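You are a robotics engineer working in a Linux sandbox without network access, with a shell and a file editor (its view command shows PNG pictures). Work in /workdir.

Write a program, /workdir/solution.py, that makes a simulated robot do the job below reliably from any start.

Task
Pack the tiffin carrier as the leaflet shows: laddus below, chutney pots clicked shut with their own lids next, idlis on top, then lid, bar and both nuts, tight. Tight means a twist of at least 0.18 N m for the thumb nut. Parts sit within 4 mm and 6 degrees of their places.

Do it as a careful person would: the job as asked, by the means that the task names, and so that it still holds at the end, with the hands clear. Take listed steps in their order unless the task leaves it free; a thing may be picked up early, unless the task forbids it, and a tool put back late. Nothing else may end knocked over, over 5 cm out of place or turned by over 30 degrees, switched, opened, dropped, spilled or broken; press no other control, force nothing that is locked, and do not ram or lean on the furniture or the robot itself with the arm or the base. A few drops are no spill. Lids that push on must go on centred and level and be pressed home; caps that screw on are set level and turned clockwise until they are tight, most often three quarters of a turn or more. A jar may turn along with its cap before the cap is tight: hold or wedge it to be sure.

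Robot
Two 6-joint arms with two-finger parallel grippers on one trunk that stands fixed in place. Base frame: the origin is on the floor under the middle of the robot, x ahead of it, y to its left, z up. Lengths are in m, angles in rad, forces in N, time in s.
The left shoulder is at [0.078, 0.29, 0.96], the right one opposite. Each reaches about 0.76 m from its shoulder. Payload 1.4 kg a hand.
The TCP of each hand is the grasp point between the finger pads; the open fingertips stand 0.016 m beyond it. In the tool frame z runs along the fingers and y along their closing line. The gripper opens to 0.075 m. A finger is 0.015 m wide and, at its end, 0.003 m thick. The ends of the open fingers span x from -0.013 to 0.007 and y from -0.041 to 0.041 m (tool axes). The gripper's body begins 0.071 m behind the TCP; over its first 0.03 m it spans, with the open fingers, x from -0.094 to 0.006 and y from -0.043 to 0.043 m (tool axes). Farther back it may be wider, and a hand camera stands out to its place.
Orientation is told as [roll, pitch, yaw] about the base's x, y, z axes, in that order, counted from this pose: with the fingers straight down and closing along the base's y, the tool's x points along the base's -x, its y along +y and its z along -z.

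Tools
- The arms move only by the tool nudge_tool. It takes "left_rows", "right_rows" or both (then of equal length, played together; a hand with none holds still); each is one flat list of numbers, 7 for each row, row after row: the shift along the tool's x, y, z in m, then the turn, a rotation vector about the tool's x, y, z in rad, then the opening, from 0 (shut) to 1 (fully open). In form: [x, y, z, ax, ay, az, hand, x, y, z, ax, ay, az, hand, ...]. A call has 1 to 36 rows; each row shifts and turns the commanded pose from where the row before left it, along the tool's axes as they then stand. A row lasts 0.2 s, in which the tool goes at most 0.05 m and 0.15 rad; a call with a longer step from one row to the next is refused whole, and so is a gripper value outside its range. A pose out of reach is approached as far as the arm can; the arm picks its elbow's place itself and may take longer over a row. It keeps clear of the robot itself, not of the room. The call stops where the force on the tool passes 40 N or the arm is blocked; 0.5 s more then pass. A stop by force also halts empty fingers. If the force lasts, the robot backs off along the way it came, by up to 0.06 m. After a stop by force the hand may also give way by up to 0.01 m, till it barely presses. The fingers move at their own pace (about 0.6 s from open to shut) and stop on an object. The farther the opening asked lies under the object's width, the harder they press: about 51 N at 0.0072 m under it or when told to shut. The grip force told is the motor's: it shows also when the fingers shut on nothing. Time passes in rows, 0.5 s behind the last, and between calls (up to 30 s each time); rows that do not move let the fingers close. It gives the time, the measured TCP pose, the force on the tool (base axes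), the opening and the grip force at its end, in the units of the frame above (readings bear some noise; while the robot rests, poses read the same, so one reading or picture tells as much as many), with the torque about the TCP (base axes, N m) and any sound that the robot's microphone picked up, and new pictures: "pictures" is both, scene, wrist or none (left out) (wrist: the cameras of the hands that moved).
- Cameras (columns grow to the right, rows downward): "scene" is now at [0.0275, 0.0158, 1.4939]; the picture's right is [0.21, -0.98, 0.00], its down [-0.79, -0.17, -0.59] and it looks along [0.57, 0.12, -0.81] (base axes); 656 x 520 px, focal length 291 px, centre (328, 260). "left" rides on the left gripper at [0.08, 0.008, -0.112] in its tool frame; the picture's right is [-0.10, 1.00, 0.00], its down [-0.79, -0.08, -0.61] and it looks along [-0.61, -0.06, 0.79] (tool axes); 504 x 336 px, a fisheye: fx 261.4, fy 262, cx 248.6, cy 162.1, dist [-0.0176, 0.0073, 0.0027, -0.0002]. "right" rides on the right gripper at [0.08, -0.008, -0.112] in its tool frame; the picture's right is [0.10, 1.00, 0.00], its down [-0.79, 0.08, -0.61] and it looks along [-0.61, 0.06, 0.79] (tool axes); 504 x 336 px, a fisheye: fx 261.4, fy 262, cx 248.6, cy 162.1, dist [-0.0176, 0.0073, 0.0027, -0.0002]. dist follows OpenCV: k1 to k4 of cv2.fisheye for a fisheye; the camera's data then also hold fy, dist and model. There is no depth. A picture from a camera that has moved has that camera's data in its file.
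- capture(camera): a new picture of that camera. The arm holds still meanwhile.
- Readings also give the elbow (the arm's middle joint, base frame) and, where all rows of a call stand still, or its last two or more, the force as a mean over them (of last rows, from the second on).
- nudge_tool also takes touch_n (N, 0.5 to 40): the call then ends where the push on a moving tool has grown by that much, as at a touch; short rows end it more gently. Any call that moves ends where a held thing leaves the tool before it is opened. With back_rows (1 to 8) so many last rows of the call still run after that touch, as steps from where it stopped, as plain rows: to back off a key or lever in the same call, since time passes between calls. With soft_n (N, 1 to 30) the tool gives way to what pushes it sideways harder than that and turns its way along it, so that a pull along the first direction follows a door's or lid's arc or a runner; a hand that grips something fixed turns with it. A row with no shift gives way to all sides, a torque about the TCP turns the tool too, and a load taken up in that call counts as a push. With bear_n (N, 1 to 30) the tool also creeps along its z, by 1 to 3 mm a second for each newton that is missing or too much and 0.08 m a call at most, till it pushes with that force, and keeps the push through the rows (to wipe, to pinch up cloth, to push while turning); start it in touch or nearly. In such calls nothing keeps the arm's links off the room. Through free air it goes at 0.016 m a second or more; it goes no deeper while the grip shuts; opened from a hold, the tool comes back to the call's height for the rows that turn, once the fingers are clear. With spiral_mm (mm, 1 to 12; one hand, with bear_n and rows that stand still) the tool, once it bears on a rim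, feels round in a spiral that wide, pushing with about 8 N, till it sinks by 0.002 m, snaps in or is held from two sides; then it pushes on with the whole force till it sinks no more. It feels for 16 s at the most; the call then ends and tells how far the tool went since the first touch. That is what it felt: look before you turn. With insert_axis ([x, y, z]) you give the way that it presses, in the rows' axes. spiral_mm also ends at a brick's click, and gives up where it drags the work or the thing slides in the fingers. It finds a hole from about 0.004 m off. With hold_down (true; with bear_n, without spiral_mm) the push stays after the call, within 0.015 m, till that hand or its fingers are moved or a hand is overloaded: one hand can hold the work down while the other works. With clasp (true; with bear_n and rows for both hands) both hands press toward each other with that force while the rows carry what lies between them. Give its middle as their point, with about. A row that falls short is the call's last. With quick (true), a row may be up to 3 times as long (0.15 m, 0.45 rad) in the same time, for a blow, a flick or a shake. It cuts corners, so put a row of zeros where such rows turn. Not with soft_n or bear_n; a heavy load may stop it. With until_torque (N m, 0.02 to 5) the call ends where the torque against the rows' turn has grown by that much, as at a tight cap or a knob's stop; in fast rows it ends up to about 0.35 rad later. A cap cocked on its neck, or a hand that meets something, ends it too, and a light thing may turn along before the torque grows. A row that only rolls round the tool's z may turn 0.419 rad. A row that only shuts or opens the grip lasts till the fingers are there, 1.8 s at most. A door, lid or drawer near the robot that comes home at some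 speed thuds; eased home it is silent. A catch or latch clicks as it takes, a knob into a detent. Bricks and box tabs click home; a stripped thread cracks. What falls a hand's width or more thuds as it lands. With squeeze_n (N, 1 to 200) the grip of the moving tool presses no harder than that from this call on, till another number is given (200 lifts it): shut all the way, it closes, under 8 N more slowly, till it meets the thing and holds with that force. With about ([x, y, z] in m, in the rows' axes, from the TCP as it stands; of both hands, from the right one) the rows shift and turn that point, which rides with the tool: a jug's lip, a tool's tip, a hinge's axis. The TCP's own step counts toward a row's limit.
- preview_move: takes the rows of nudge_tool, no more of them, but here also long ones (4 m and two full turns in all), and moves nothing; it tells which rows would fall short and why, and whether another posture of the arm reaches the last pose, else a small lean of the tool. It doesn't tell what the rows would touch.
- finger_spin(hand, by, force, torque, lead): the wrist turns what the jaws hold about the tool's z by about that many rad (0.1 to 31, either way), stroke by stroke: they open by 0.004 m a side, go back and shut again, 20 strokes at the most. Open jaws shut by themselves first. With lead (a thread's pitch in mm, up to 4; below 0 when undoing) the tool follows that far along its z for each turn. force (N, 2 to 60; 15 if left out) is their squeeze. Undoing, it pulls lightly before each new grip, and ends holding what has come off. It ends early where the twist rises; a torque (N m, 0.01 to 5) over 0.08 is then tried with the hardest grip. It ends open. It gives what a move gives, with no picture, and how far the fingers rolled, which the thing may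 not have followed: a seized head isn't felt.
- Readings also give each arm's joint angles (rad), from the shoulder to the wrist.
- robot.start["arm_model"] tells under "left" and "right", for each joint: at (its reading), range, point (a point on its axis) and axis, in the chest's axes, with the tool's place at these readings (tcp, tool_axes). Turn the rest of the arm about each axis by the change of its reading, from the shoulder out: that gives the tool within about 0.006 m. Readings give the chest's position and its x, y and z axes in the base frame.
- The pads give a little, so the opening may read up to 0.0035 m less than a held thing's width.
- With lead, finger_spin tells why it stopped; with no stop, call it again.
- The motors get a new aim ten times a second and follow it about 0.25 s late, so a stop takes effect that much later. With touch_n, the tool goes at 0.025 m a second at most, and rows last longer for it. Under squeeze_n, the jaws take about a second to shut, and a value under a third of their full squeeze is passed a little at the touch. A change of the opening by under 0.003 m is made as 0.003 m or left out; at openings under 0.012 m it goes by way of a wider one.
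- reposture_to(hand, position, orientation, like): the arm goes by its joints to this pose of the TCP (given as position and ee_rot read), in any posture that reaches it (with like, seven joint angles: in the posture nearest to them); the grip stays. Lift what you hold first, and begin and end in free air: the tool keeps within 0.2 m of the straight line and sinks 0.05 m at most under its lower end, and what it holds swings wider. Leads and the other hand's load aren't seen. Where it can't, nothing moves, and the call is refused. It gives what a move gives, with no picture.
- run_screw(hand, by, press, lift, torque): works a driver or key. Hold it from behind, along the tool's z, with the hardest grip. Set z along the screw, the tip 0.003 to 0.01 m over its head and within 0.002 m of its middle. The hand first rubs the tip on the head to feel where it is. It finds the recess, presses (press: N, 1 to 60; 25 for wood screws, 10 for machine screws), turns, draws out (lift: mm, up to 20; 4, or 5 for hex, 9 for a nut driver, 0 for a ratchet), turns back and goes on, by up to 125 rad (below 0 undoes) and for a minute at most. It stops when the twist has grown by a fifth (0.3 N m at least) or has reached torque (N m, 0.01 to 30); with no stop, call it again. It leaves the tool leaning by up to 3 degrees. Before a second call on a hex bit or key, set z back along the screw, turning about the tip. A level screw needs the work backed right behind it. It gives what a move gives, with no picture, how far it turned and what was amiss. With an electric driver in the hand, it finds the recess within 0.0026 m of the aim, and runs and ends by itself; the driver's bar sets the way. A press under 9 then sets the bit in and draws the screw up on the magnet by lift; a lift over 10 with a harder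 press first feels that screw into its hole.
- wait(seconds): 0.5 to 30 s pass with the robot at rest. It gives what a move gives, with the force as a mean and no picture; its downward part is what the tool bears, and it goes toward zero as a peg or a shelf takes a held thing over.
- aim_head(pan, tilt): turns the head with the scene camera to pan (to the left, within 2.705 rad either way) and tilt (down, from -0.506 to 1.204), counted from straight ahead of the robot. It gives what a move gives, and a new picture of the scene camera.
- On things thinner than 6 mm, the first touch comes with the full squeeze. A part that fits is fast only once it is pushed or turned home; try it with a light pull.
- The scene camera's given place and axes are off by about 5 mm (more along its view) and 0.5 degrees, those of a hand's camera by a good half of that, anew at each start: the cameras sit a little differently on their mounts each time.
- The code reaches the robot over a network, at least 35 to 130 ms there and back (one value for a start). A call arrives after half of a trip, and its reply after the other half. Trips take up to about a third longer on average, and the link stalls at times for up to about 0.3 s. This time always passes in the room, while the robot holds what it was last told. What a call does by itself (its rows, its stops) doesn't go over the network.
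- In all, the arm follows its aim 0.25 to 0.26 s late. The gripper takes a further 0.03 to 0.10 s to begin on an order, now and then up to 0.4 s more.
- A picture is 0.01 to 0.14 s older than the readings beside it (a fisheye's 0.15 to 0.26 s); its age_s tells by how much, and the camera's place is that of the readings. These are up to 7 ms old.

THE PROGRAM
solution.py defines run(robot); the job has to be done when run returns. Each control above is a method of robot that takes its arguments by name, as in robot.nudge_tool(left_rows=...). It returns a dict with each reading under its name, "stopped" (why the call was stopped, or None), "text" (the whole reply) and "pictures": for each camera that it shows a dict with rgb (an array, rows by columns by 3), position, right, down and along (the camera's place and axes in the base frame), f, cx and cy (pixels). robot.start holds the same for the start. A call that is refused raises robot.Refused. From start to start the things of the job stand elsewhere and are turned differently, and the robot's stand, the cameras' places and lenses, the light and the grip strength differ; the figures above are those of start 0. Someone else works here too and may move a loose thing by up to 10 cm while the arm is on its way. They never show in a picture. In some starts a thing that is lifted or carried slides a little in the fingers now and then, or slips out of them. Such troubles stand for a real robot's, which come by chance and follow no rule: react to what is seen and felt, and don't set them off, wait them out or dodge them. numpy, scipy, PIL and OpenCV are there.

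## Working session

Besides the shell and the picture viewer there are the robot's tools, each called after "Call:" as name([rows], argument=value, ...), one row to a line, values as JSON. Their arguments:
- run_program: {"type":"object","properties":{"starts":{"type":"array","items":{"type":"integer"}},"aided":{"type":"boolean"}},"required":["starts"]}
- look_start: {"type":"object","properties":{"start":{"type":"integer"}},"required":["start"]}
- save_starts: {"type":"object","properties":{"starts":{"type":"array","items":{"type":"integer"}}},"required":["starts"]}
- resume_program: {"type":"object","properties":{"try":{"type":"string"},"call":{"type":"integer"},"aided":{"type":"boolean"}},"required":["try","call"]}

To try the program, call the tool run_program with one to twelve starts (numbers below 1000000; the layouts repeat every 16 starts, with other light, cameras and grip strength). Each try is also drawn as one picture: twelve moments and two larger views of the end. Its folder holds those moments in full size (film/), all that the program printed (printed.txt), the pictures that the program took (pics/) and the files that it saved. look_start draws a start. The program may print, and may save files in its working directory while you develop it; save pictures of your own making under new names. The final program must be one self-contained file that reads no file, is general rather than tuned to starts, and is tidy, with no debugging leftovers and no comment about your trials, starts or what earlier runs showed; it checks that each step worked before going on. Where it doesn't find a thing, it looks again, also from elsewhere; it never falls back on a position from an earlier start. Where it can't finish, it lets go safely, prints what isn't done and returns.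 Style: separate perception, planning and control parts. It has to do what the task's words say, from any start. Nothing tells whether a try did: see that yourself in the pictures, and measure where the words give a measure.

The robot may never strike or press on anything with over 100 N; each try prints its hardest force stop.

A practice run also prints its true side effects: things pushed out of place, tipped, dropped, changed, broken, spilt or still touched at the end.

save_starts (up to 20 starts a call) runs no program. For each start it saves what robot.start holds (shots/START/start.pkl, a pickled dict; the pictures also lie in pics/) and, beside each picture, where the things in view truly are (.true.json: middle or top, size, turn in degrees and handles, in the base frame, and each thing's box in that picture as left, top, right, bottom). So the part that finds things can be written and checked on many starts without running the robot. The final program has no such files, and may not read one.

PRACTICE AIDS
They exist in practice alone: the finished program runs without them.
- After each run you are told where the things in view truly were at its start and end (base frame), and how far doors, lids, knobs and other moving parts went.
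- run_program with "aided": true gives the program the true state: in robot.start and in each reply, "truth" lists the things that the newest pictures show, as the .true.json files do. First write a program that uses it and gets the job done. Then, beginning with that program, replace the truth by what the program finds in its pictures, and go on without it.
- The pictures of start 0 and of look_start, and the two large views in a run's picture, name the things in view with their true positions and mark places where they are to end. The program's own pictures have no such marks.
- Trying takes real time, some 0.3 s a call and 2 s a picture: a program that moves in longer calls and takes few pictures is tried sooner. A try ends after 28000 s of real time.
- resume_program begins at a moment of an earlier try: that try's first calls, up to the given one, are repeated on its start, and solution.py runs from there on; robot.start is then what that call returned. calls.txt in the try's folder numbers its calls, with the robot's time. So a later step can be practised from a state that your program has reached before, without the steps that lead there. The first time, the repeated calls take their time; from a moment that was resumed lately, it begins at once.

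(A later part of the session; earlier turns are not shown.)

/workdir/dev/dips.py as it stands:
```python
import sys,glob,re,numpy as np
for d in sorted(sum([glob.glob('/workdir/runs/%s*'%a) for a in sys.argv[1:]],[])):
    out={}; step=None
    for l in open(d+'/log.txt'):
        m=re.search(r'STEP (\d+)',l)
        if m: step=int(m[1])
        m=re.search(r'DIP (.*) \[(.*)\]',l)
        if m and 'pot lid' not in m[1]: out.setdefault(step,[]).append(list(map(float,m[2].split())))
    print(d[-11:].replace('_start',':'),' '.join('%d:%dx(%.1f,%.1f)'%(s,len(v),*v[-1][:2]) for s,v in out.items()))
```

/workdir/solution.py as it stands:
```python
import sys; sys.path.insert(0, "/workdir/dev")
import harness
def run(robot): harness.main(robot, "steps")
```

Call:
run_program(starts=[36,45,56,61,19,20,33,43,40,48,38,34], aided=true)

```text
start 36: the program ran to its end; ended at 2077 s after 991 calls; force stops 0; side effects: none; picture: runs/031_start36/film.png
truly, at the start (base frame, m): tiffin frame middle [0.505, 0.001, 0.831], turned -128.0 degrees; divided tin middle [0.451, 0.237, 0.768], turned -42.0 degrees; pot tin middle [0.582, 0.401, 0.768], turned -32.0 degrees; divided tin middle [0.602, 0.258, 0.768], turned -40.0 degrees; tiffin lid middle [0.431, 0.379, 0.753], turned -34.0 degrees; laddu middle [0.395, -0.169, 0.763], turned -96.0 degrees; idli middle [0.467, -0.176, 0.755], turned -96.0 degrees; laddu middle [0.388, -0.241, 0.763], turned -96.0 degrees; idli middle [0.445, -0.248, 0.755], turned 40.0 degrees; laddu middle [0.381, -0.313, 0.763], turned -96.0 degrees; idli middle [0.453, -0.32, 0.755], turned -96.0 degrees; laddu middle [0.374, -0.384, 0.763], turned -96.0 degrees; idli middle [0.446, -0.391, 0.755], turned -96.0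 degrees; chutney pot middle [0.54, -0.184, 0.757], turned -96.0 degrees; chutney pot middle [0.519, -0.399, 0.757], turned -96.0 degrees; carrying bar middle [0.607, -0.249, 0.772], turned -96.0 degrees
truly, at the end (base frame, m): tiffin frame middle [0.353, -0.037, 0.831], turned 123.0 degrees; divided tin middle [0.353, -0.038, 0.773], turned -58.0 degrees; pot tin middle [0.353, -0.038, 0.818], turned -58.0 degrees; divided tin middle [0.352, -0.037, 0.863], turned -58.0 degrees; tiffin lid middle [0.352, -0.038, 0.893], turned -57.0 degrees; carrying bar middle [0.352, -0.038, 0.919], turned -58.0 degrees; thumb nut middle [0.39, -0.096, 0.916], turned -81.0 degrees; thumb nut middle [0.315, 0.021, 0.916], turned -169.0 degrees; purple parts tray middle [0.494, -0.288, 0.748], turned -96.0 degrees
[559] the right hand was stopped: stopped in row 6 (right hand): the held thing left the tool; the commanded pose is now the measured one
ALL DONE
frame [353. -37.] 123.0| tin(-1,1,z9,y-1) tin(-1,1,z54,y-1) tin(1,1,z99,y-1) lid(-0,1,z144,y0) bar(-0,1,z151,y-1) nut(-70,1,z167,y-24) nut(69,0,z167,y68)
calls 991 clock 2077.4 real 2742 cpu 127

start 45: the program ran to its end; ended at 2164 s after 1091 calls; force stops 0; side effects: none; picture: runs/031_start45/film.png
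truly, at the start (base frame, m): tiffin frame middle [0.445, 0.164, 0.831], turned 53.0 degrees; divided tin middle [0.364, 0.404, 0.768], turned -52.0 degrees; pot tin middle [0.521, 0.543, 0.768], turned -42.0 degrees; divided tin middle [0.516, 0.399, 0.768], turned -50.0 degrees; tiffin lid middle [0.369, 0.548, 0.753], turned -44.0 degrees; laddu middle [0.358, -0.014, 0.763], turned -90.0 degrees; idli middle [0.431, -0.014, 0.755], turned -90.0 degrees; laddu middle [0.358, -0.086, 0.763], turned -90.0 degrees; idli middle [0.431, -0.086, 0.755], turned -90.0 degrees; laddu middle [0.359, -0.158, 0.763], turned -90.0 degrees; idli middle [0.432, -0.158, 0.755], turned -90.0 degrees; laddu middle [0.359, -0.23, 0.763], turned -90.0 degrees; idli middle [0.432, -0.23, 0.755], turned -90.0 degrees; chutney pot middle [0.504, -0.014, 0.757], turned -90.0 degrees; chutney pot middle [0.505, -0.23, 0.757], turned -90.0 degrees; carrying bar middle [0.577, -0.072, 0.772], turned -90.0 degrees
truly, at the end (base frame, m): tiffin frame middle [0.318, 0.117, 0.831], turned -36.0 degrees; divided tin middle [0.319, 0.118, 0.773], turned -37.0 degrees; pot tin middle [0.318, 0.117, 0.818], turned -36.0 degrees; divided tin middle [0.318, 0.117, 0.863], turned -36.0 degrees; tiffin lid middle [0.318, 0.117, 0.893], turned -36.0 degrees; carrying bar middle [0.318, 0.118, 0.919], turned -36.0 degrees; thumb nut middle [0.374, 0.077, 0.916], turned -123.0 degrees; thumb nut middle [0.263, 0.158, 0.916], turned -175.0 degrees; purple parts tray middle [0.443, 0.474, 0.748], turned -92.0 degrees; purple parts tray middle [0.468, -0.122, 0.748], turned -90.0 degrees
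[84] the divided tin is not to be seen
[214] the laddu does not go all the way down
[222] the laddu does not get to its place
[528] the idli has been moved
[572] the left hand was stopped: stopped in row 6 (left hand): the held thing left the tool; the commanded pose is now the measured one
ALL DONE
frame [318. 117.] -36.0| tin(0,1,z9,y-1) tin(0,0,z54,y0) tin(0,0,z99,y0) lid(0,0,z144,y0) bar(-1,1,z151,y0) nut(69,1,z167,y-87) nut(-69,1,z167,y41)
calls 1091 clock 2163.9 real 2975 cpu 125

start 56: the program ran to its end; ended at 2118 s after 1012 calls; force stops 0; side effects: none; picture: runs/031_start56/film.png
truly, at the start (base frame, m): tiffin frame middle [0.57, 0.011, 0.831], turned -111.0 degrees; divided tin middle [0.441, 0.267, 0.768], turned -52.0 degrees; pot tin middle [0.597, 0.406, 0.768], turned -42.0 degrees; divided tin middle [0.593, 0.262, 0.768], turned -50.0 degrees; tiffin lid middle [0.445, 0.411, 0.753], turned -44.0 degrees; laddu middle [0.41, -0.155, 0.763], turned -95.0 degrees; idli middle [0.482, -0.161, 0.755], turned -95.0 degrees; laddu middle [0.404, -0.227, 0.763], turned -95.0 degrees; idli middle [0.476, -0.233, 0.755], turned -95.0 degrees; laddu middle [0.398, -0.298, 0.763], turned -95.0 degrees; idli middle [0.47, -0.305, 0.755], turned -95.0 degrees; laddu middle [0.391, -0.37, 0.763], turned -95.0 degrees; idli middle [0.464, -0.376, 0.755], turned -95.0 degrees; chutney pot middle [0.555, -0.167, 0.757], turned -95.0 degrees; chutney pot middle [0.537, -0.382, 0.757], turned -95.0 degrees; carrying bar middle [0.623, -0.231, 0.772], turned -95.0 degrees
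truly, at the end (base frame, m): tiffin frame middle [0.365, -0.025, 0.831], turned -45.0 degrees; divided tin middle [0.365, -0.025, 0.773], turned -45.0 degrees; pot tin middle [0.366, -0.025, 0.818], turned -45.0 degrees; divided tin middle [0.366, -0.024, 0.863], turned -45.0 degrees; tiffin lid middle [0.365, -0.025, 0.893], turned -46.0 degrees; carrying bar middle [0.366, -0.024, 0.919], turned -45.0 degrees; thumb nut middle [0.317, 0.024, 0.916], turned 8.0 degrees; thumb nut middle [0.414, -0.074, 0.916], turned 141.0 degrees; purple parts tray middle [0.51, -0.272, 0.748], turned -95.0 degrees
[102] the left hand was stopped: stopped in row 7 (left hand): the held thing left the tool; the commanded pose is now the measured one
ALL DONE
frame [365. -25.] -45.0| tin(0,0,z9,y0) tin(1,1,z54,y0) tin(0,1,z99,y0) lid(0,0,z144,y-1) bar(0,1,z151,y0) nut(-69,1,z167,y53) nut(69,0,z167,y6)
calls 1012 clock 2117.5 real 2765 cpu 123

start 61: the program ran to its end; ended at 1983 s after 956 calls; force stops 0; side effects: none; picture: runs/031_start61/film.png
truly, at the start (base frame, m): tiffin frame middle [0.445, 0.164, 0.831], turned 53.0 degrees; divided tin middle [0.364, 0.404, 0.768], turned -52.0 degrees; pot tin middle [0.521, 0.543, 0.768], turned -42.0 degrees; divided tin middle [0.516, 0.399, 0.768], turned -50.0 degrees; tiffin lid middle [0.369, 0.548, 0.753], turned -44.0 degrees; laddu middle [0.358, -0.015, 0.763], turned -90.0 degrees; idli middle [0.431, -0.014, 0.755], turned -90.0 degrees; laddu middle [0.358, -0.087, 0.763], turned -90.0 degrees; idli middle [0.431, -0.086, 0.755], turned -90.0 degrees; laddu middle [0.358, -0.159, 0.763], turned -90.0 degrees; idli middle [0.431, -0.158, 0.755], turned -90.0 degrees; laddu middle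 [0.359, -0.231, 0.763], turned -90.0 degrees; idli middle [0.432, -0.23, 0.755], turned -90.0 degrees; chutney pot middle [0.504, -0.014, 0.757], turned -90.0 degrees; chutney pot middle [0.505, -0.23, 0.757], turned -90.0 degrees; carrying bar middle [0.577, -0.072, 0.772], turned -90.0 degrees
truly, at the end (base frame, m): tiffin frame middle [0.319, 0.118, 0.831], turned -37.0 degrees; divided tin middle [0.32, 0.117, 0.773], turned -37.0 degrees; pot tin middle [0.32, 0.117, 0.818], turned -37.0 degrees; divided tin middle [0.32, 0.117, 0.863], turned -37.0 degrees; tiffin lid middle [0.319, 0.117, 0.893], turned -37.0 degrees; carrying bar middle [0.318, 0.118, 0.919], turned -37.0 degrees; thumb nut middle [0.264, 0.159, 0.916], turned -113.0 degrees; thumb nut middle [0.374, 0.076, 0.916], turned -137.0 degrees; purple parts tray middle [0.443, 0.474, 0.748], turned -92.0 degrees; purple parts tray middle [0.468, -0.122, 0.748], turned -90.0 degrees
[183] the laddu does not get to its place
[289] the red pot does not go all the way down
ALL DONE
frame [319. 118.] -37.0| tin(1,-0,z9,y0) tin(1,-0,z54,y0) tin(1,-0,z99,y0) lid(1,-1,z144,y0) bar(-1,-1,z151,y0) nut(-69,-0,z167,y-76) nut(69,-0,z167,y80)
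calls 956 clock 1983.2 real 2542 cpu 108

start 19: the program ran to its end; ended at 2077 s after 1022 calls; force stops 0; side effects: none; picture: runs/031_start19/film.png
truly, at the start (base frame, m): tiffin frame middle [0.578, -0.034, 0.831], turned 155.0 degrees; divided tin middle [0.449, 0.213, 0.768], turned -51.0 degrees; pot tin middle [0.605, 0.353, 0.768], turned -41.0 degrees; divided tin middle [0.601, 0.209, 0.768], turned -49.0 degrees; tiffin lid middle [0.453, 0.357, 0.753], turned -43.0 degrees; laddu middle [0.369, -0.208, 0.763], turned -89.0 degrees; idli middle [0.442, -0.207, 0.755], turned -89.0 degrees; laddu middle [0.37, -0.28, 0.763], turned -89.0 degrees; idli middle [0.436, -0.27, 0.755], turned 38.0 degrees; laddu middle [0.372, -0.352, 0.763], turned -89.0 degrees; idli middle [0.445, -0.351, 0.755], turned -89.0 degrees; laddu middle [0.373, -0.424, 0.763], turned -89.0 degrees; idli middle [0.446, -0.423, 0.755], turned -89.0 degrees; chutney pot middle [0.515, -0.206, 0.757], turned -89.0 degrees; chutney pot middle [0.519, -0.422, 0.757], turned -89.0 degrees; carrying bar middle [0.589, -0.262, 0.772], turned -89.0 degrees
truly, at the end (base frame, m): tiffin frame middle [0.366, -0.053, 0.831], turned 126.0 degrees; divided tin middle [0.366, -0.054, 0.773], turned -54.0 degrees; pot tin middle [0.367, -0.053, 0.818], turned -55.0 degrees; divided tin middle [0.367, -0.052, 0.863], turned -54.0 degrees; tiffin lid middle [0.367, -0.053, 0.893], turned -54.0 degrees; carrying bar middle [0.366, -0.052, 0.919], turned -55.0 degrees; thumb nut middle [0.326, 0.003, 0.916], turned -30.0 degrees; thumb nut middle [0.406, -0.109, 0.916], turned -100.0 degrees; purple parts tray middle [0.481, -0.314, 0.748], turned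 -89.0 degrees
[235] the pot tin is not to be seen
[601] the nut is not to be seen
ALL DONE
frame [366. -53.] 126.0| tin(-1,1,z9,y0) tin(-1,-1,z54,y-1) tin(0,-1,z99,y0) lid(-1,-1,z144,y0) bar(1,-1,z151,y-1) nut(69,-1,z167,y24) nut(-69,1,z167,y-46)
calls 1022 clock 2077.0 real 2677 cpu 129

start 20: the program ran to its end; ended at 2110 s after 1039 calls; force stops 0; side effects: none; picture: runs/031_start20/film.png
truly, at the start (base frame, m): tiffin frame middle [0.505, 0.0, 0.831], turned -128.0 degrees; divided tin middle [0.451, 0.237, 0.768], turned -42.0 degrees; pot tin middle [0.582, 0.4, 0.768], turned -32.0 degrees; divided tin middle [0.602, 0.258, 0.768], turned -40.0 degrees; tiffin lid middle [0.431, 0.379, 0.753], turned -34.0 degrees; laddu middle [0.395, -0.169, 0.763], turned -96.0 degrees; idli middle [0.467, -0.177, 0.755], turned -96.0 degrees; laddu middle [0.388, -0.241, 0.763], turned -96.0 degrees; idli middle [0.445, -0.248, 0.755], turned 40.0 degrees; laddu middle [0.381, -0.313, 0.763], turned -96.0 degrees; idli middle [0.453, -0.32, 0.755], turned -96.0 degrees; laddu middle [0.373, -0.384, 0.763], turned -96.0 degrees; idli middle [0.446, -0.392, 0.755], turned -96.0 degrees; chutney pot middle [0.54, -0.184, 0.757], turned -96.0 degrees; chutney pot middle [0.519, -0.399, 0.757], turned -96.0 degrees; carrying bar middle [0.607, -0.249, 0.772], turned -96.0 degrees
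truly, at the end (base frame, m): tiffin frame middle [0.368, -0.037, 0.831], turned -52.0 degrees; divided tin middle [0.368, -0.036, 0.773], turned -52.0 degrees; pot tin middle [0.368, -0.036, 0.818], turned -52.0 degrees; divided tin middle [0.369, -0.036, 0.863], turned -52.0 degrees; tiffin lid middle [0.368, -0.036, 0.893], turned -52.0 degrees; carrying bar middle [0.368, -0.036, 0.919], turned -52.0 degrees; thumb nut middle [0.326, 0.018, 0.916], turned -4.0 degrees; thumb nut middle [0.41, -0.091, 0.916], turned 114.0 degrees; purple parts tray middle [0.494, -0.288, 0.748], turned -96.0 degrees
ALL DONE
frame [368. -37.] -52.0| tin(-1,1,z9,y0) tin(-1,1,z54,y0) tin(-0,1,z99,y0) lid(-1,1,z144,y0) bar(-1,1,z151,y0) nut(-69,1,z167,y48) nut(68,-0,z167,y-14)
calls 1039 clock 2110.1 real 2758 cpu 128

start 33: the program ran to its end; ended at 1956 s after 950 calls; force stops 0; side effects: none; picture: runs/031_start33/film.png
truly, at the start (base frame, m): tiffin frame middle [0.384, 0.082, 0.831], turned -9.0 degrees; divided tin middle [0.347, 0.379, 0.768], turned -43.0 degrees; pot tin middle [0.481, 0.54, 0.768], turned -33.0 degrees; divided tin middle [0.498, 0.397, 0.768], turned -41.0 degrees; tiffin lid middle [0.33, 0.522, 0.753], turned -35.0 degrees; laddu middle [0.273, -0.068, 0.763], turned -89.0 degrees; idli middle [0.346, -0.067, 0.755], turned -89.0 degrees; laddu middle [0.275, -0.14, 0.763], turned -89.0 degrees; idli middle [0.348, -0.139, 0.755], turned -89.0 degrees; laddu middle [0.276, -0.212, 0.763], turned -89.0 degrees; idli middle [0.349, -0.211, 0.755], turned -89.0 degrees; laddu middle [0.277, -0.284, 0.763], turned -89.0 degrees; idli middle [0.35, -0.283, 0.755], turned -89.0 degrees; chutney pot middle [0.419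, -0.065, 0.757], turned -89.0 degrees; chutney pot middle [0.423, -0.281, 0.757], turned -89.0 degrees; carrying bar middle [0.493, -0.122, 0.772], turned -89.0 degrees
truly, at the end (base frame, m): tiffin frame middle [0.272, 0.065, 0.831], turned -32.0 degrees; divided tin middle [0.272, 0.066, 0.863], turned -32.0 degrees; pot tin middle [0.271, 0.066, 0.818], turned -33.0 degrees; divided tin middle [0.271, 0.066, 0.773], turned -32.0 degrees; tiffin lid middle [0.272, 0.066, 0.893], turned 148.0 degrees; carrying bar middle [0.271, 0.065, 0.919], turned -33.0 degrees; thumb nut middle [0.33, 0.028, 0.916], turned -173.0 degrees; thumb nut middle [0.213, 0.102, 0.916], turned -39.0 degrees; purple parts tray middle [0.386, -0.174, 0.748], turned -89.0 degrees; purple parts tray middle [0.414, 0.459, 0.748], turned -83.0 degrees
ALL DONE
frame [272.  65.] -32.0| tin(-1,1,z99,y0) tin(-1,0,z54,y-1) tin(-1,0,z9,y0) lid(-1,1,z144,y0) bar(-1,-1,z151,y-1) nut(69,-1,z167,y39) nut(-70,0,z167,y-7)
calls 950 clock 1955.9 real 2630 cpu 109

start 43: the program ran to its end; ended at 1960 s after 946 calls; force stops 0; side effects: none; picture: runs/031_start43/film.png
truly, at the start (base frame, m): tiffin frame middle [0.441, 0.14, 0.831], turned -127.0 degrees; divided tin middle [0.395, 0.368, 0.768], turned -47.0 degrees; pot tin middle [0.539, 0.52, 0.768], turned -37.0 degrees; divided tin middle [0.547, 0.376, 0.768], turned -45.0 degrees; tiffin lid middle [0.388, 0.511, 0.753], turned -39.0 degrees; laddu middle [0.34, -0.062, 0.763], turned -91.0 degrees; idli middle [0.413, -0.064, 0.755], turned -91.0 degrees; laddu middle [0.339, -0.134, 0.763], turned -91.0 degrees; idli middle [0.392, -0.118, 0.755], turned -173.0 degrees; laddu middle [0.337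, -0.206, 0.763], turned -91.0 degrees; idli middle [0.41, -0.208, 0.755], turned -91.0 degrees; laddu middle [0.335, -0.278, 0.763], turned -91.0 degrees; idli middle [0.408, -0.28, 0.755], turned -91.0 degrees; chutney pot middle [0.486, -0.066, 0.757], turned -91.0 degrees; chutney pot middle [0.481, -0.281, 0.757], turned -91.0 degrees; carrying bar middle [0.558, -0.125, 0.772], turned -91.0 degrees
truly, at the end (base frame, m): tiffin frame middle [0.318, 0.071, 0.831], turned 143.0 degrees; divided tin middle [0.319, 0.072, 0.773], turned -37.0 degrees; pot tin middle [0.318, 0.071, 0.818], turned -37.0 degrees; divided tin middle [0.318, 0.072, 0.863], turned -37.0 degrees; tiffin lid middle [0.318, 0.072, 0.893], turned -37.0 degrees; carrying bar middle [0.319, 0.07, 0.919], turned -37.0 degrees; thumb nut middle [0.263, 0.113, 0.916], turned -114.0 degrees; thumb nut middle [0.373, 0.029, 0.916], turned -104.0 degrees; purple parts tray middle [0.448, -0.173, 0.748], turned -91.0 degrees; purple parts tray middle [0.467, 0.444, 0.748], turned -87.0 degrees
ALL DONE
frame [318.  71.] 143.0| tin(-0,-1,z9,y0) tin(0,0,z54,y0) tin(1,-1,z99,y0) lid(1,-1,z144,y0) bar(-1,0,z151,y0) nut(69,-0,z167,y-77) nut(-69,0,z167,y-67)
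calls 946 clock 1960.3 real 2687 cpu 106

start 40: the program ran to its end; ended at 2098 s after 994 calls; force stops 0; side effects: none; picture: runs/031_start40/film.png
truly, at the start (base frame, m): tiffin frame middle [0.57, 0.011, 0.831], turned -111.0 degrees; divided tin middle [0.441, 0.267, 0.768], turned -52.0 degrees; pot tin middle [0.597, 0.406, 0.768], turned -42.0 degrees; divided tin middle [0.593, 0.262, 0.768], turned -50.0 degrees; tiffin lid middle [0.445, 0.411, 0.753], turned -44.0 degrees; laddu middle [0.41, -0.155, 0.763], turned -95.0 degrees; idli middle [0.482, -0.161, 0.755], turned -95.0 degrees; laddu middle [0.404, -0.227, 0.763], turned -95.0 degrees; idli middle [0.476, -0.233, 0.755], turned -95.0 degrees; laddu middle [0.398, -0.298, 0.763], turned -95.0 degrees; idli middle [0.47, -0.305, 0.755], turned -95.0 degrees; laddu middle [0.391, -0.37, 0.763], turned -95.0 degrees; idli middle [0.464, -0.376, 0.755], turned -95.0 degrees; chutney pot middle [0.555, -0.167, 0.757], turned -95.0 degrees; chutney pot middle [0.537, -0.382, 0.757], turned -95.0 degrees; carrying bar middle [0.623, -0.231, 0.772], turned -95.0 degrees
truly, at the end (base frame, m): tiffin frame middle [0.337, -0.028, 0.831], turned -41.0 degrees; divided tin middle [0.338, -0.028, 0.773], turned -41.0 degrees; pot tin middle [0.338, -0.028, 0.818], turned -41.0 degrees; divided tin middle [0.338, -0.028, 0.863], turned -41.0 degrees; tiffin lid middle [0.338, -0.028, 0.893], turned -41.0 degrees; carrying bar middle [0.338, -0.028, 0.919], turned -41.0 degrees; thumb nut middle [0.285, 0.017, 0.916], turned -17.0 degrees; thumb nut middle [0.389, -0.074, 0.916], turned 162.0 degrees; purple parts tray middle [0.51, -0.272, 0.748], turned -95.0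 degrees
ALL DONE
frame [337. -28.] -41.0| tin(1,1,z9,y0) tin(1,1,z54,y0) tin(1,1,z99,y0) lid(1,1,z144,y0) bar(1,1,z151,y0) nut(-69,-0,z167,y24) nut(69,-1,z167,y23)
calls 994 clock 2098.0 real 2803 cpu 123

start 48: the program ran to its end; ended at 2017 s after 1013 calls; force stops 0; side effects: none; picture: runs/031_start48/film.png
truly, at the start (base frame, m): tiffin frame middle [0.545, 0.166, 0.831], turned -90.0 degrees; divided tin middle [0.475, 0.415, 0.768], turned -49.0 degrees; pot tin middle [0.625, 0.561, 0.768], turned -39.0 degrees; divided tin middle [0.627, 0.417, 0.768], turned -47.0 degrees; tiffin lid middle [0.473, 0.559, 0.753], turned -41.0 degrees; laddu middle [0.437, -0.033, 0.763], turned -95.0 degrees; idli middle [0.51, -0.04, 0.755], turned -95.0 degrees; laddu middle [0.431, -0.105, 0.763], turned -95.0 degrees; idli middle [0.503, -0.111, 0.755], turned -95.0 degrees; laddu middle [0.424, -0.177, 0.763], turned -95.0 degrees; idli middle [0.497, -0.183, 0.755], turned -95.0 degrees; laddu middle [0.418, -0.248, 0.763], turned -95.0 degrees; idli middle [0.49, -0.255, 0.755], turned -95.0 degrees; chutney pot middle [0.582, -0.046, 0.757], turned -95.0 degrees; chutney pot middle [0.563, -0.261, 0.757], turned -95.0 degrees; carrying bar middle [0.65, -0.111, 0.772], turned -95.0 degrees
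truly, at the end (base frame, m): tiffin frame middle [0.412, 0.103, 0.831], turned -45.0 degrees; divided tin middle [0.411, 0.104, 0.773], turned -45.0 degrees; pot tin middle [0.411, 0.103, 0.818], turned -45.0 degrees; divided tin middle [0.412, 0.103, 0.863], turned -46.0 degrees; tiffin lid middle [0.412, 0.103, 0.893], turned -45.0 degrees; carrying bar middle [0.412, 0.103, 0.919], turned -45.0 degrees; thumb nut middle [0.363, 0.152, 0.916], turned -133.0 degrees; thumb nut middle [0.46, 0.054, 0.916], turned 91.0 degrees; purple parts tray middle [0.537, -0.151, 0.748], turned -95.0 degrees
[746] the nut has been moved
[750] the nut has been moved
ALL DONE
frame [412. 103.] -45.0| tin(-1,0,z9,y0) tin(-1,-1,z54,y0) tin(-0,0,z99,y-1) lid(-0,0,z144,y0) bar(-0,0,z151,y0) nut(-69,0,z167,y-88) nut(69,-1,z167,y-44)
calls 1013 clock 2017.4 real 2556 cpu 105

start 38: the program ran to its end; ended at 2090 s after 967 calls; force stops 0; side effects: none; picture: runs/031_start38/film.png
truly, at the start (base frame, m): tiffin frame middle [0.538, -0.036, 0.831], turned 34.0 degrees; divided tin middle [0.464, 0.215, 0.768], turned -58.0 degrees; pot tin middle [0.634, 0.338, 0.768], turned -48.0 degrees; divided tin middle [0.615, 0.195, 0.768], turned -56.0 degrees; tiffin lid middle [0.484, 0.358, 0.753], turned -50.0 degrees; laddu middle [0.426, -0.229, 0.763], turned -86.0 degrees; idli middle [0.499, -0.223, 0.755], turned -86.0 degrees; laddu middle [0.431, -0.3, 0.763], turned -86.0 degrees; idli middle [0.504, -0.295, 0.755], turned -86.0 degrees; laddu middle [0.436, -0.372, 0.763], turned -86.0 degrees; idli middle [0.498, -0.353, 0.755], turned 90.0 degrees; laddu middle [0.442, -0.444, 0.763], turned -86.0 degrees; idli middle [0.514, -0.439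, 0.755], turned -86.0 degrees; chutney pot middle [0.572, -0.218, 0.757], turned -86.0 degrees; chutney pot middle [0.587, -0.433, 0.757], turned -86.0 degrees; carrying bar middle [0.649, -0.271, 0.772], turned -86.0 degrees
truly, at the end (base frame, m): tiffin frame middle [0.401, -0.059, 0.831], turned -58.0 degrees; divided tin middle [0.401, -0.058, 0.773], turned -58.0 degrees; pot tin middle [0.401, -0.059, 0.818], turned -58.0 degrees; divided tin middle [0.402, -0.059, 0.863], turned -58.0 degrees; tiffin lid middle [0.401, -0.059, 0.893], turned -59.0 degrees; carrying bar middle [0.401, -0.059, 0.919], turned -59.0 degrees; thumb nut middle [0.438, -0.117, 0.916], turned -66.0 degrees; thumb nut middle [0.364, -0.001, 0.916], turned -99.0 degrees; purple parts tray middle [0.544, -0.328, 0.748], turned -86.0 degrees
ALL DONE
frame [401. -59.] -58.0| tin(-1,1,z9,y0) tin(0,0,z54,y0) tin(1,1,z99,y0) lid(0,0,z144,y-1) bar(0,0,z151,y-1) nut(69,1,z167,y-8) nut(-69,-1,z167,y-41)
calls 967 clock 2090.4 real 2602 cpu 115

start 34: the program ran to its end; ended at 1915 s after 917 calls; force stops 0; side effects: none; picture: runs/031_start34/film.png
truly, at the start (base frame, m): tiffin frame middle [0.47, 0.076, 0.831], turned 45.0 degrees; divided tin middle [0.424, 0.318, 0.768], turned -50.0 degrees; pot tin middle [0.576, 0.462, 0.768], turned -40.0 degrees; divided tin middle [0.576, 0.318, 0.768], turned -48.0 degrees; tiffin lid middle [0.424, 0.462, 0.753], turned -42.0 degrees; laddu middle [0.382, -0.149, 0.763], turned -81.0 degrees; idli middle [0.454, -0.137, 0.755], turned -81.0 degrees; laddu middle [0.393, -0.22, 0.763], turned -81.0 degrees; idli middle [0.482, -0.22, 0.755], turned -85.0 degrees; laddu middle [0.405, -0.291, 0.763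], turned -81.0 degrees; idli middle [0.477, -0.28, 0.755], turned -81.0 degrees; laddu middle [0.417, -0.362, 0.763], turned -81.0 degrees; idli middle [0.489, -0.351, 0.755], turned -81.0 degrees; chutney pot middle [0.526, -0.126, 0.757], turned -81.0 degrees; chutney pot middle [0.561, -0.339, 0.757], turned -81.0 degrees; carrying bar middle [0.607, -0.171, 0.772], turned -81.0 degrees
truly, at the end (base frame, m): tiffin frame middle [0.365, -0.016, 0.831], turned -48.0 degrees; divided tin middle [0.366, -0.016, 0.773], turned -48.0 degrees; pot tin middle [0.366, -0.016, 0.818], turned -48.0 degrees; divided tin middle [0.366, -0.017, 0.863], turned -48.0 degrees; tiffin lid middle [0.365, -0.017, 0.893], turned -48.0 degrees; carrying bar middle [0.365, -0.017, 0.919], turned -48.0 degrees; thumb nut middle [0.412, -0.067, 0.916], turned -63.0 degrees; thumb nut middle [0.319, 0.035, 0.916], turned -54.0 degrees; purple parts tray middle [0.508, -0.238, 0.748], turned -81.0 degrees; purple parts tray middle [0.5, 0.39, 0.748], turned -90.0 degrees
[373] the idli has been moved
ALL DONE
frame [365. -16.] -48.0| tin(1,1,z9,y0) tin(1,1,z54,y0) tin(1,0,z99,y0) lid(1,-1,z144,y0) bar(1,-1,z151,y0) nut(69,1,z167,y-15) nut(-69,-0,z167,y-6)
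calls 917 clock 1914.7 real 2459 cpu 126
```

```bash
cd /workdir && cp dev/sol_v1.py solution.py && python3 dev/dips.py 031; for s in 45 61; do grep -n -B28 -A12 "does not get to its place" runs/031_start$s/log.txt | cut -c1-200 | tail -60; echo; done
```

```text
031:19 5:1x(-0.9,0.8) 10:2x(-0.7,-0.9) 15:1x(-1.1,-0.3) 20:1x(-0.6,-0.0) 21:1x(0.3,-0.5) 22:1x(-0.6,0.1) 23:1x(0.1,0.1)
031:20 5:1x(-1.8,1.2) 10:4x(1.6,-0.6) 15:1x(-0.8,-0.8) 20:1x(-1.0,-0.1) 21:1x(0.3,-0.0) 22:1x(-0.8,0.0) 23:1x(0.5,0.1)
031:33 5:1x(-2.1,0.6) 10:1x(-2.5,0.5) 15:1x(-2.5,1.1) 20:1x(-0.6,-0.9) 21:1x(0.9,-0.8) 22:1x(-0.6,-0.2) 23:1x(1.0,0.4)
031:34 5:1x(-1.8,0.3) 10:1x(-1.7,-1.0) 15:1x(-1.9,0.0) 20:1x(-0.8,-0.6) 21:2x(1.1,0.7) 22:1x(-0.2,0.0) 23:1x(-0.2,0.1)
031:36 5:1x(-1.4,-0.3) 10:1x(-1.0,-0.4) 15:1x(-0.8,-0.9) 20:2x(0.7,-0.1) 21:1x(0.1,0.1) 22:1x(-0.2,0.2) 23:1x(0.2,-0.5)
031:38 5:1x(-0.8,-0.4) 10:1x(-1.2,-0.9) 15:1x(-1.1,-0.4) 20:1x(-0.1,-0.8) 21:1x(0.2,-0.4) 22:1x(-0.5,-0.2) 23:1x(-0.3,0.1)
031:40 5:2x(-0.2,0.3) 10:1x(-1.1,-0.2) 15:4x(-3.3,-1.5) 20:1x(-0.1,0.2) 21:1x(-0.7,-0.2) 22:1x(-0.9,-0.3) 23:1x(0.2,-0.3)
031:43 5:1x(-2.0,1.6) 10:1x(-2.1,-0.4) 15:1x(-1.8,-0.4) 20:1x(-0.7,0.3) 21:1x(0.3,0.2) 22:1x(0.3,-0.1) 23:1x(-0.3,-0.6)
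031:45 5:1x(-2.4,-0.7) 10:1x(-2.3,-0.3) 15:1x(-1.7,1.2) 20:1x(-1.1,0.4) 21:1x(-0.9,-0.2) 22:1x(0.5,-0.2) 23:1x(0.6,-0.2)
031:48 5:1x(-1.1,-0.4) 10:1x(-0.4,1.4) 15:1x(-2.0,-0.1) 20:1x(-0.6,0.1) 21:1x(0.6,-0.3) 22:1x(-1.0,-0.3) 23:1x(-1.1,-0.8)
031:56 5:1x(-0.1,0.3) 10:1x(-1.3,0.5) 15:4x(-2.3,-1.6) 20:1x(-0.1,-0.8) 21:1x(-0.2,-0.2) 22:1x(-0.1,0.1) 23:1x(-0.3,-0.0)
031:61 5:1x(-2.1,1.2) 10:1x(-2.5,-0.6) 15:1x(-2.3,0.4) 20:1x(-1.3,-0.2) 21:1x(-0.4,0.1) 22:1x(-0.1,-0.9) 23:1x(0.1,0.0)
235-[202] look r cam 0.4mm 0.07deg tra:93 fra:84 idl:62 idl:90 redC:68 greC:100 red:91 nut:53 lad:91 div:51
236-[204]   move r 7 [ 353. -232.  812.] err [-1.3 -1.2 -0.4] 0.3deg dq [-4. -1.  3.  3. -2. -0.] bend 2.01 F [-0.6, 0.8, -0.2] w 33.3
237-[205] look r cam 0.4mm 0.12deg tra:95 fra:87 lad:93 idl:97 idl:88 redC:100 red:77 nut:68 nut!31 lad:95(0.4,0.2) lad:100 div!25
238-[206]   move r 23 [323.  82. 833.] err [-1.9 -2.1 -3.2] 0.4deg dq [ 1. -2. 15. -8.  1.  6.] bend 1.11 F [-3.7, -6.5, -3.4] w 33.3
239-[207] look r cam 0.8mm 0.12deg tra:100 fra:88 lad:65(1.2,0.1) lad:68(0.1,0.0) div:86
240-[208]      pulse [ 0.  -2.9 -4.8 -2.9 -5.5 -5.3] got [ -2.9  -0.8 -11.7  -3.6  -3.8  -3.7]
241-[209]      pulse [ 0.   0.   2.7  5.1 -2.5  0. ] got [-0.9  0.2  0.3  6.9 -2.6  0.2]
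242-[209]   settle True 2 pulses [ 0.8  3.   2.6  6.4 -3.3  4.4] -> [-0.5  0.1 -0.5 -3.8 -3.   2.5]
243-[210]   move r 9 [325.  85. 789.] err [ 0.1  0.  -1.8] 0.1deg dq [-0.  3.  2. -5. -1.  1.] bend 1.17 F [-0.9, -2.1, -0.4] w 33.3
244-[211] look r cam 0.5mm 0.03deg fra:100 div:84
245-[211]   settle True 0 pulses [ 0.6 -0.1  0.7 -0.5 -1.1 -0.4] -> [ 0.6 -0.1  0.7 -0.5 -1.1 -0.4]
246-[212]   move r 3 [325.  85. 789.] err [-0.4  0.7  4.6] 0.2deg dq [ 1. -9. -4. 10. -0.  1.] bend 1.17 F [1.5, 1.2, 0.7] w 33.3
247-[213]      pulse [  0.   10.1   0.   -4.4   0.  -14.8] got [ 1.2  0.7 -0.6  0.1 -1.6 -5.5]
248-[214]      pulse [ 0.   9.8  0.  -4.3  5.7 -4.3] got [-0.6  0.3  0.4 -6.8  0.8 -1.4]
249-[214]   settle False 2 pulses [ 0.3 -0.7 -4.5 -2.6  0.7 -0.2] -> [-0.4 -2.5 -4.3 -7.   4.9 -6.4]
250-[214]   LEAVE laddu [ 2.   1.6  5.3  2.  -8.3  6.4]
251-[214] the laddu does not go all the way down
252-[215]   move r 10 [326.  88. 835.] err [-0.2  1.2  1.4] 0.3deg dq [ 1. -2. -2. -1. -1.  2.] bend 1.09 F [4.4, 6.3, 1.1] w 33.3
253-[216]   move r 3 [325.  84. 835.] err [-0.6 -0.1 -0.6] 0.2deg dq [ 0.  0.  2. -2. -1.  3.] bend 1.09 F [0.6, -0.3, -1.6] w 33.3
254-[217] look r cam 0.7mm 0.04deg tra:100 fra:86 lad:74 lad:68(0.1,0.0) div:87
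255-[217]   settle True 0 pulses [ 0.8 -0.3  0.3  0.6 -1.8  2.7] -> [ 0.8 -0.3  0.3  0.6 -1.8  2.7]
256-[218]   move r 10 [325.  84. 790.] err [-0.9  0.1 -1. ] 0.3deg dq [ 2.  3. -2.  2.  0. -2.] bend 1.17 F [-1.2, -1.6, -0.5] w 33.3
257-[219] look r cam 0.7mm 0.03deg fra:97 div:85
258-[219]   settle True 0 pulses [ 0.7  0.3 -0.1  2.6 -2.7 -2.7] -> [ 0.7  0.3 -0.1  2.6 -2.7 -2.7]
259-[220]   move r 3 [325.  86. 788.] err [-0.3  1.7  4.3] 0.4deg dq [ 2. -7. -5.  6. -2.  0.] bend 1.17 F [-2.4, -4.2, 1.3] w 33.3
260-[221]      pulse [  0.    9.2   0.    0.    2.7 -14.4] got [ -0.5   0.7   0.3  -0.5  -0.5 -10.3]
261-[222]      pulse [0.  8.3 0.  0.  4.  0. ] got [ 0.2  4.7 -6.5  0.2  1.1  0.7]
262-[222]   settle False 2 pulses [ 0.  -1.7 -4.3 -5.3  1.7 -1.6] -> [-1.  -2.7 -3.4 -5.1  3.9 -9.9]
263:[222] the laddu does not get to its place
264-[223]   move r 10 [327.  88. 836.] err [0.  1.2 0.8] 0.1deg dq [ 1.  1. -5.  2.  0.  0.] bend 1.08 F [2.3, 3.3, -0.5] w 33.3
265-[224]   move r 29 [ 356. -232.  809.] err [-0.3  0.6 -1. ] 0.1deg dq [ 2.  1.  4. -6. -1.  3.] bend 2.04 F [-0.2, -0.5, -1.7] w 33.3
266-[225] look r cam 0.6mm 0.15deg tra:88 idl:89 idl:90 redC:100 greC:100 red:93 gre:83 bar:80 nut:67 nut:76 lad:76(2.3,0.7)
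267-[226]   move r 6 [ 355. -232.  781.] err [-1.6 -0.5 -1.7] 0.6deg dq [-0.  8. -3.  7. -0. -1.] bend 2.07 F [1.2, 0.5, -2.6] w 33.3
268-[227] look r cam 0.4mm 0.08deg tra:87 idl:82 idl:87 redC:100 greC:98 red:95 gre:80 bar:77 nut:58 nut:74
269-[227]   settle True 0 pulses [  1.6   0.5   0.6   3.5 -10.2  -0.9] -> [  1.6   0.5   0.6   3.5 -10.2  -0.9]
270-[228]   move r 4 [ 356. -232.  776.] err [ 0.  -1.   2.3] 0.5deg dq [ 0. -6. -5. 14.  7.  3.] bend 2.08 F [-0.2, -1.2, 3.1] w 33.3
271-[231]   move r 10 [ 356. -232.  828.] err [-0.1 -0.4  0.3] 0.1deg dq [-2.  0. -2.  4. -1.  0.] bend 2.00 F [-0.1, 0.4, -1.2] w 38.4
272-[231]   LOCATE laddu
273-[232]   move r 20 [ 376. -205.  832.] err [ 0.5 -0.9 -1.7] 0.2deg dq [-2.  6. -1. -2. -0. -4.] bend 1.31 F [-0.7, -0.8, -2.7] w 38.4
274-[233] look r cam 0.6mm 0.15deg tra:98 fra:94 idl:93 idl:100 idl:100 greC:73 lad:100(1.8,0.0) div:81
275-[234]   move r 16 [ 359. -231.  813.] err [1.7 1.  2.8] 0.5deg dq [ 1. -6. -5.  5. -3. -4.] bend 1.78 F [2.3, 0.6, 0.5] w 38.4

190-[161] CHECKPOINT 7
191-[161] TRUE frame [320. 121.] -32.0| tin(1,-1,z9,y-1) laddu(-24,21,z12,t6) laddu(23,22,z14,t1)
192-[161] STEP 8 laddu 3
193-[162]   move r 29 [361. -92. 810.] err [-0.4 -0.7 -0.6] 0.1deg dq [-1. -2.  5. -4.  0. -0.] bend 1.52 F [0.2, 0.0, -1.8] w 37.8
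194-[164] look r cam 0.9mm 0.10deg tra:98 fra:98 lad:73 idl:90 idl:92 idl:100 redC:78 red:81 nut:85 lad:90 lad:100 lad:100 div:82
195-[164]   settle True 0 pulses [1.4 0.9 0.  1.1 0.4 0.8] -> [1.4 0.9 0.  1.1 0.4 0.8]
196-[165]   move r 7 [362. -91. 778.] err [0.5 0.2 0.7] 0.1deg dq [ 0. -1. -2.  2.  1.  0.] bend 1.55 F [-0.2, -0.2, -1.4] w 47.7
197-[166]      pulse [ 0.   4.8  0.  -1.5  0.   0. ] got [ 0.3  2.7 -1.5 -1.6  1.   0.3]
198-[167]      pulse [0.  3.  0.  1.6 0.  0. ] got [0.9 3.8 0.6 0.1 0.3 1.5]
199-[167]   settle True 2 pulses [-0.5 -0.2 -1.8 -0.3  0.8  0.1] -> [ 0.  -0.2  0.3  1.8 -2.9  1.6]
200-[168] look r cam 0.5mm 0.11deg tra:98 fra:100 idl:97 idl:100 redC:82 red:86 nut:87 lad:95 lad:100 lad:100 div!25 div:80
201-[170]   move r 7 [362. -91. 809.] err [-0.6 -0.3 -1.9] 0.1deg dq [ 1.  2.  5. -6.  2.  0.] bend 1.52 F [0.8, 0.0, -1.0] w 33.0
202-[171] look r cam 0.4mm 0.08deg tra:98 fra:95 lad:75 idl:97 idl:76 idl:95 idl:92 redC:70 red:93 nut:89 lad:86 lad:100 lad:100(0.2,0.1) div:88
203-[172]   move r 24 [294. 109. 839.] err [ 1.   0.9 -1.6] 0.2deg dq [-1.  4. -1. -6. -1.  2.] bend 0.56 F [0.8, 2.0, -0.9] w 33.0
204-[173] look r cam 0.2mm 0.06deg tra:95 tra:100 fra:76 idl:93 gre:98 bar:91 lad:57 lad:95(0.1,0.0) div:86
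205-[173]   settle True 0 pulses [-0.9 -1.1  1.5 -3.7 -0.6  1.7] -> [-0.9 -1.1  1.5 -3.7 -0.6  1.7]
206-[174]   move r 8 [291. 106. 791.] err [-1.6 -2.6 -4.5] 0.6deg dq [ 0.  2. 16. -7.  1.  2.] bend 0.69 F [-1.3, -2.2, -2.0] w 33.0
207-[175] look r cam 0.1mm 0.07deg tra:100 tra:100 fra:86 lad:100 idl:92 gre:92 bar:100 div:78
208-[176]      pulse [ 0.  -5.4 -5.3 -2.4  0.   2.5] got [ 1.6 -6.9  0.1 -3.4 -0.7  2.6]
209-[177]      pulse [ 0.   0.  -3.9  0.   4.5 -1.3] got [  0.3  -0.4 -21.1   0.5   2.3   0.1]
210-[178]      pulse [  0.    5.4   7.    7.1   0.  -15. ] got [ -0.3  14.2   4.7  12.4  -0.2 -13.3]
211-[179]      pulse [ 0.  -4.3 -4.8  0.   0.   0. ] got [ -1.1  -1.4 -11.3  -0.4  -0.4  -0.2]
212-[180]      pulse [0.  0.  0.  5.5 0.  0. ] got [ 0.1  0.8 -0.2  6.5  0.1  0.2]
213-[180]   settle True 5 pulses [ 1.6  2.8  3.5  7.6 -5.6 -0.5] -> [  0.2   0.2   0.1   3.3  -0.7 -12.8]
214-[181]   move r 3 [292. 107. 788.] err [-0.8 -1.4 -1.4] 0.3deg dq [ 0. -0.  6. -1.  1.  1.] bend 0.69 F [-1.1, -0.9, -1.7] w 33.0
215-[182]      pulse [ 0.  -1.9 -2.8 -2.6  0.   0. ] got [  2.7  -1.8 -14.6  -1.5   0.2  -0.5]
216-[183]      pulse [  0.    3.4   4.5   4.4   0.  -11.8] got [ 0.   0.7 18.9  1.3  0.1 -6.8]
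217-[183]   settle False 2 pulses [ 1.   1.6  1.3  5.2 -2.4  0.6] -> [ 1.8  2.5  1.8  7.3 -3.4 -7.8]
218:[183] the laddu does not get to its place
219-[184]   move r 11 [290. 105. 837.] err [-1.1 -1.2 -1.9] 0.5deg dq [ 1.  6. -2.  6. -0. -0.] bend 0.56 F [-2.1, -2.9, -1.2] w 33.0
220-[185]   move r 3 [294. 109. 841.] err [1.3 1.2 0.4] 0.3deg dq [-1.  3. -8. -0.  1. -1.] bend 0.55 F [3.3, 6.7, 0.3] w 33.0
221-[186] look r cam 0.4mm 0.05deg tra:95 tra:100 fra:74 idl:97 gre:98 bar:97 lad:73 lad:100(0.2,0.0) div:86
222-[186]   settle True 0 pulses [-0.9 -1.2 -0.4 -3.1  2.8 -1.6] -> [-0.9 -1.2 -0.4 -3.1  2.8 -1.6]
223-[187]   move r 9 [290. 105. 788.] err [-2.2 -3.4 -8. ] 0.9deg dq [  0.   8.  19. -11.   1.   4.] bend 0.69 F [-0.8, -1.3, -2.0] w 33.0
224-[188] look r cam 0.2mm 0.07deg tra:95 tra:100 fra:83 lad:88 idl:88 gre:96 bar:96 div:85
225-[189]      pulse [  0.  -11.6  -7.4   0.    0.    0. ] got [  0.9 -12.4  -3.4  -2.7   0.1   0.6]
226-[189]   settle True 1 pulses [ 2.4  3.8  6.8 13.5 -9.6  2.1] -> [ 0.7  0.1  0.9 -1.4 -0.4  1.5]
227-[190]   move r 3 [292. 108. 786.] err [-0.2 -0.6 -2.9] 0.3deg dq [ 0.  6.  0. -2.  2.  2.] bend 0.69 F [-0.4, -1.3, -1.1] w 33.0
228-[191]      pulse [ 0.  -6.2  0.   1.6  0.   5.8] got [-0.3 -0.6 -0.1  0.5 -1.7  6.8]
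229-[192]      pulse [ 0.  -5.6  0.   1.2  0.  -1.1] got [ 1.6 -3.8  0.1 -0.3  0.9 -0.4]
230-[192]   settle True 2 pulses [ 0.2  0.8  2.9  5.  -0.7  1.6] -> [ 0.5 -0.3  1.   2.1  0.8  6.8]
```

```bash
cd /workdir && export OMP_NUM_THREADS=1 OPENBLAS_NUM_THREADS=1 && cat dev/layers.py dev/jolts.py; python3 dev/jolts.py 031 2>&1 | cut -c1-260 | tail -30
```

```text
# contact sheet of the last right-hand picture before each left-hand phase (laddus, pots, idlis)
import sys, glob, re, json, cv2, numpy as np
rows=[]
ds=sorted(glob.glob('/workdir/runs/%s*'%sys.argv[1]))[int(sys.argv[2]):int(sys.argv[3])]
for d in ds:
    P=sorted((int(m[1]),m[2],f) for f in glob.glob(d+'/pics/*.png') for m in [re.search(r'(\d+)_(\w+)\.png',f)] if m[2]!='scene' and int(m[1])>0)
    runs=[]
    for p in P:
        if runs and runs[-1][0][1]==p[1]: runs[-1].append(p)
        else: runs.append([p])
    R=[r for r,nx in zip(runs,runs[1:]) if r[0][1]=='right' and len(r)>=20]
    R=R[1:4] if R[0][0][0]<30 else R[:3]
    ims=[]
    for r in R:
        im=cv2.rotate(cv2.imread(r[-1][2]),cv2.ROTATE_180)[95:300,130:380]
        im=(255*(im/255.)**.7).astype(np.uint8); cv2.putText(im,'%s:%d'%(d.split('start')[-1],r[-1][0]),(2,14),0,.5,(0,255,255),1); ims.append(im)
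    while len(ims)<3: ims.append(ims[0]*0)
    rows.append(np.hstack(ims))
if len(rows)%2: rows.append(rows[0]*0)
cv2.imwrite('/workdir/dev/v.png',np.vstack([np.hstack(rows[i:i+2]) for i in range(0,len(rows),2)]))
exec(open('/workdir/dev/lib.py').read())
import re
# true moves of the frame (>=1.9 mm or 2 deg) after the laddus
for d in sorted(glob.glob('/workdir/runs/%s*'%sys.argv[1])):
    log = open(d + '/log.txt').read(); st = [(int(a),int(b)) for a, b in re.findall(r'\[(\d+)\] STEP (\d+)', log)]; last=None; out=[]
    for n, name, kw, r in stream(d + '/calls.pkl'):
        s=max([b for a,b in st if a<n],default=0)
        for x in r.get('truth') or []:
            if x['name']=='tiffin frame' and s>=6:
                p=np.array([*x['centre'][:2],np.radians(x['yaw'])*.055])*1e3
                if last is None: last=p; ln=n
                if np.linalg.norm(p-last)>1.9: out.append('s%d/%d-%d(%.0f,%.0f,%.0fd)'%(s,ln,n,*(p-last)[:2],(p-last)[2]/.96)); last=p
                ln=n
    print(d[-7:],' '.join(out[:14]))
start19 s26/952-953(0,0,-2d)
start20 s26/933-934(0,-1,-2d) s26/969-970(0,2,-1d)
start33 
start34 
start36 s24/824-825(-2,0,1d)
start38 s26/921-922(0,-1,-2d)
start40 s22/677-678(-2,0,1d) s26/945-946(0,0,-2d)
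start43 s26/886-887(-1,-1,-2d)
start45 s26/987-988(-1,-1,-2d) s26/1061-1062(-1,-1,-2d)
start48 
start56 
start61 s26/902-903(-1,-1,-2d) s26/908-909(0,-1,-2d) s26/910-911(0,-2,-1d)
```

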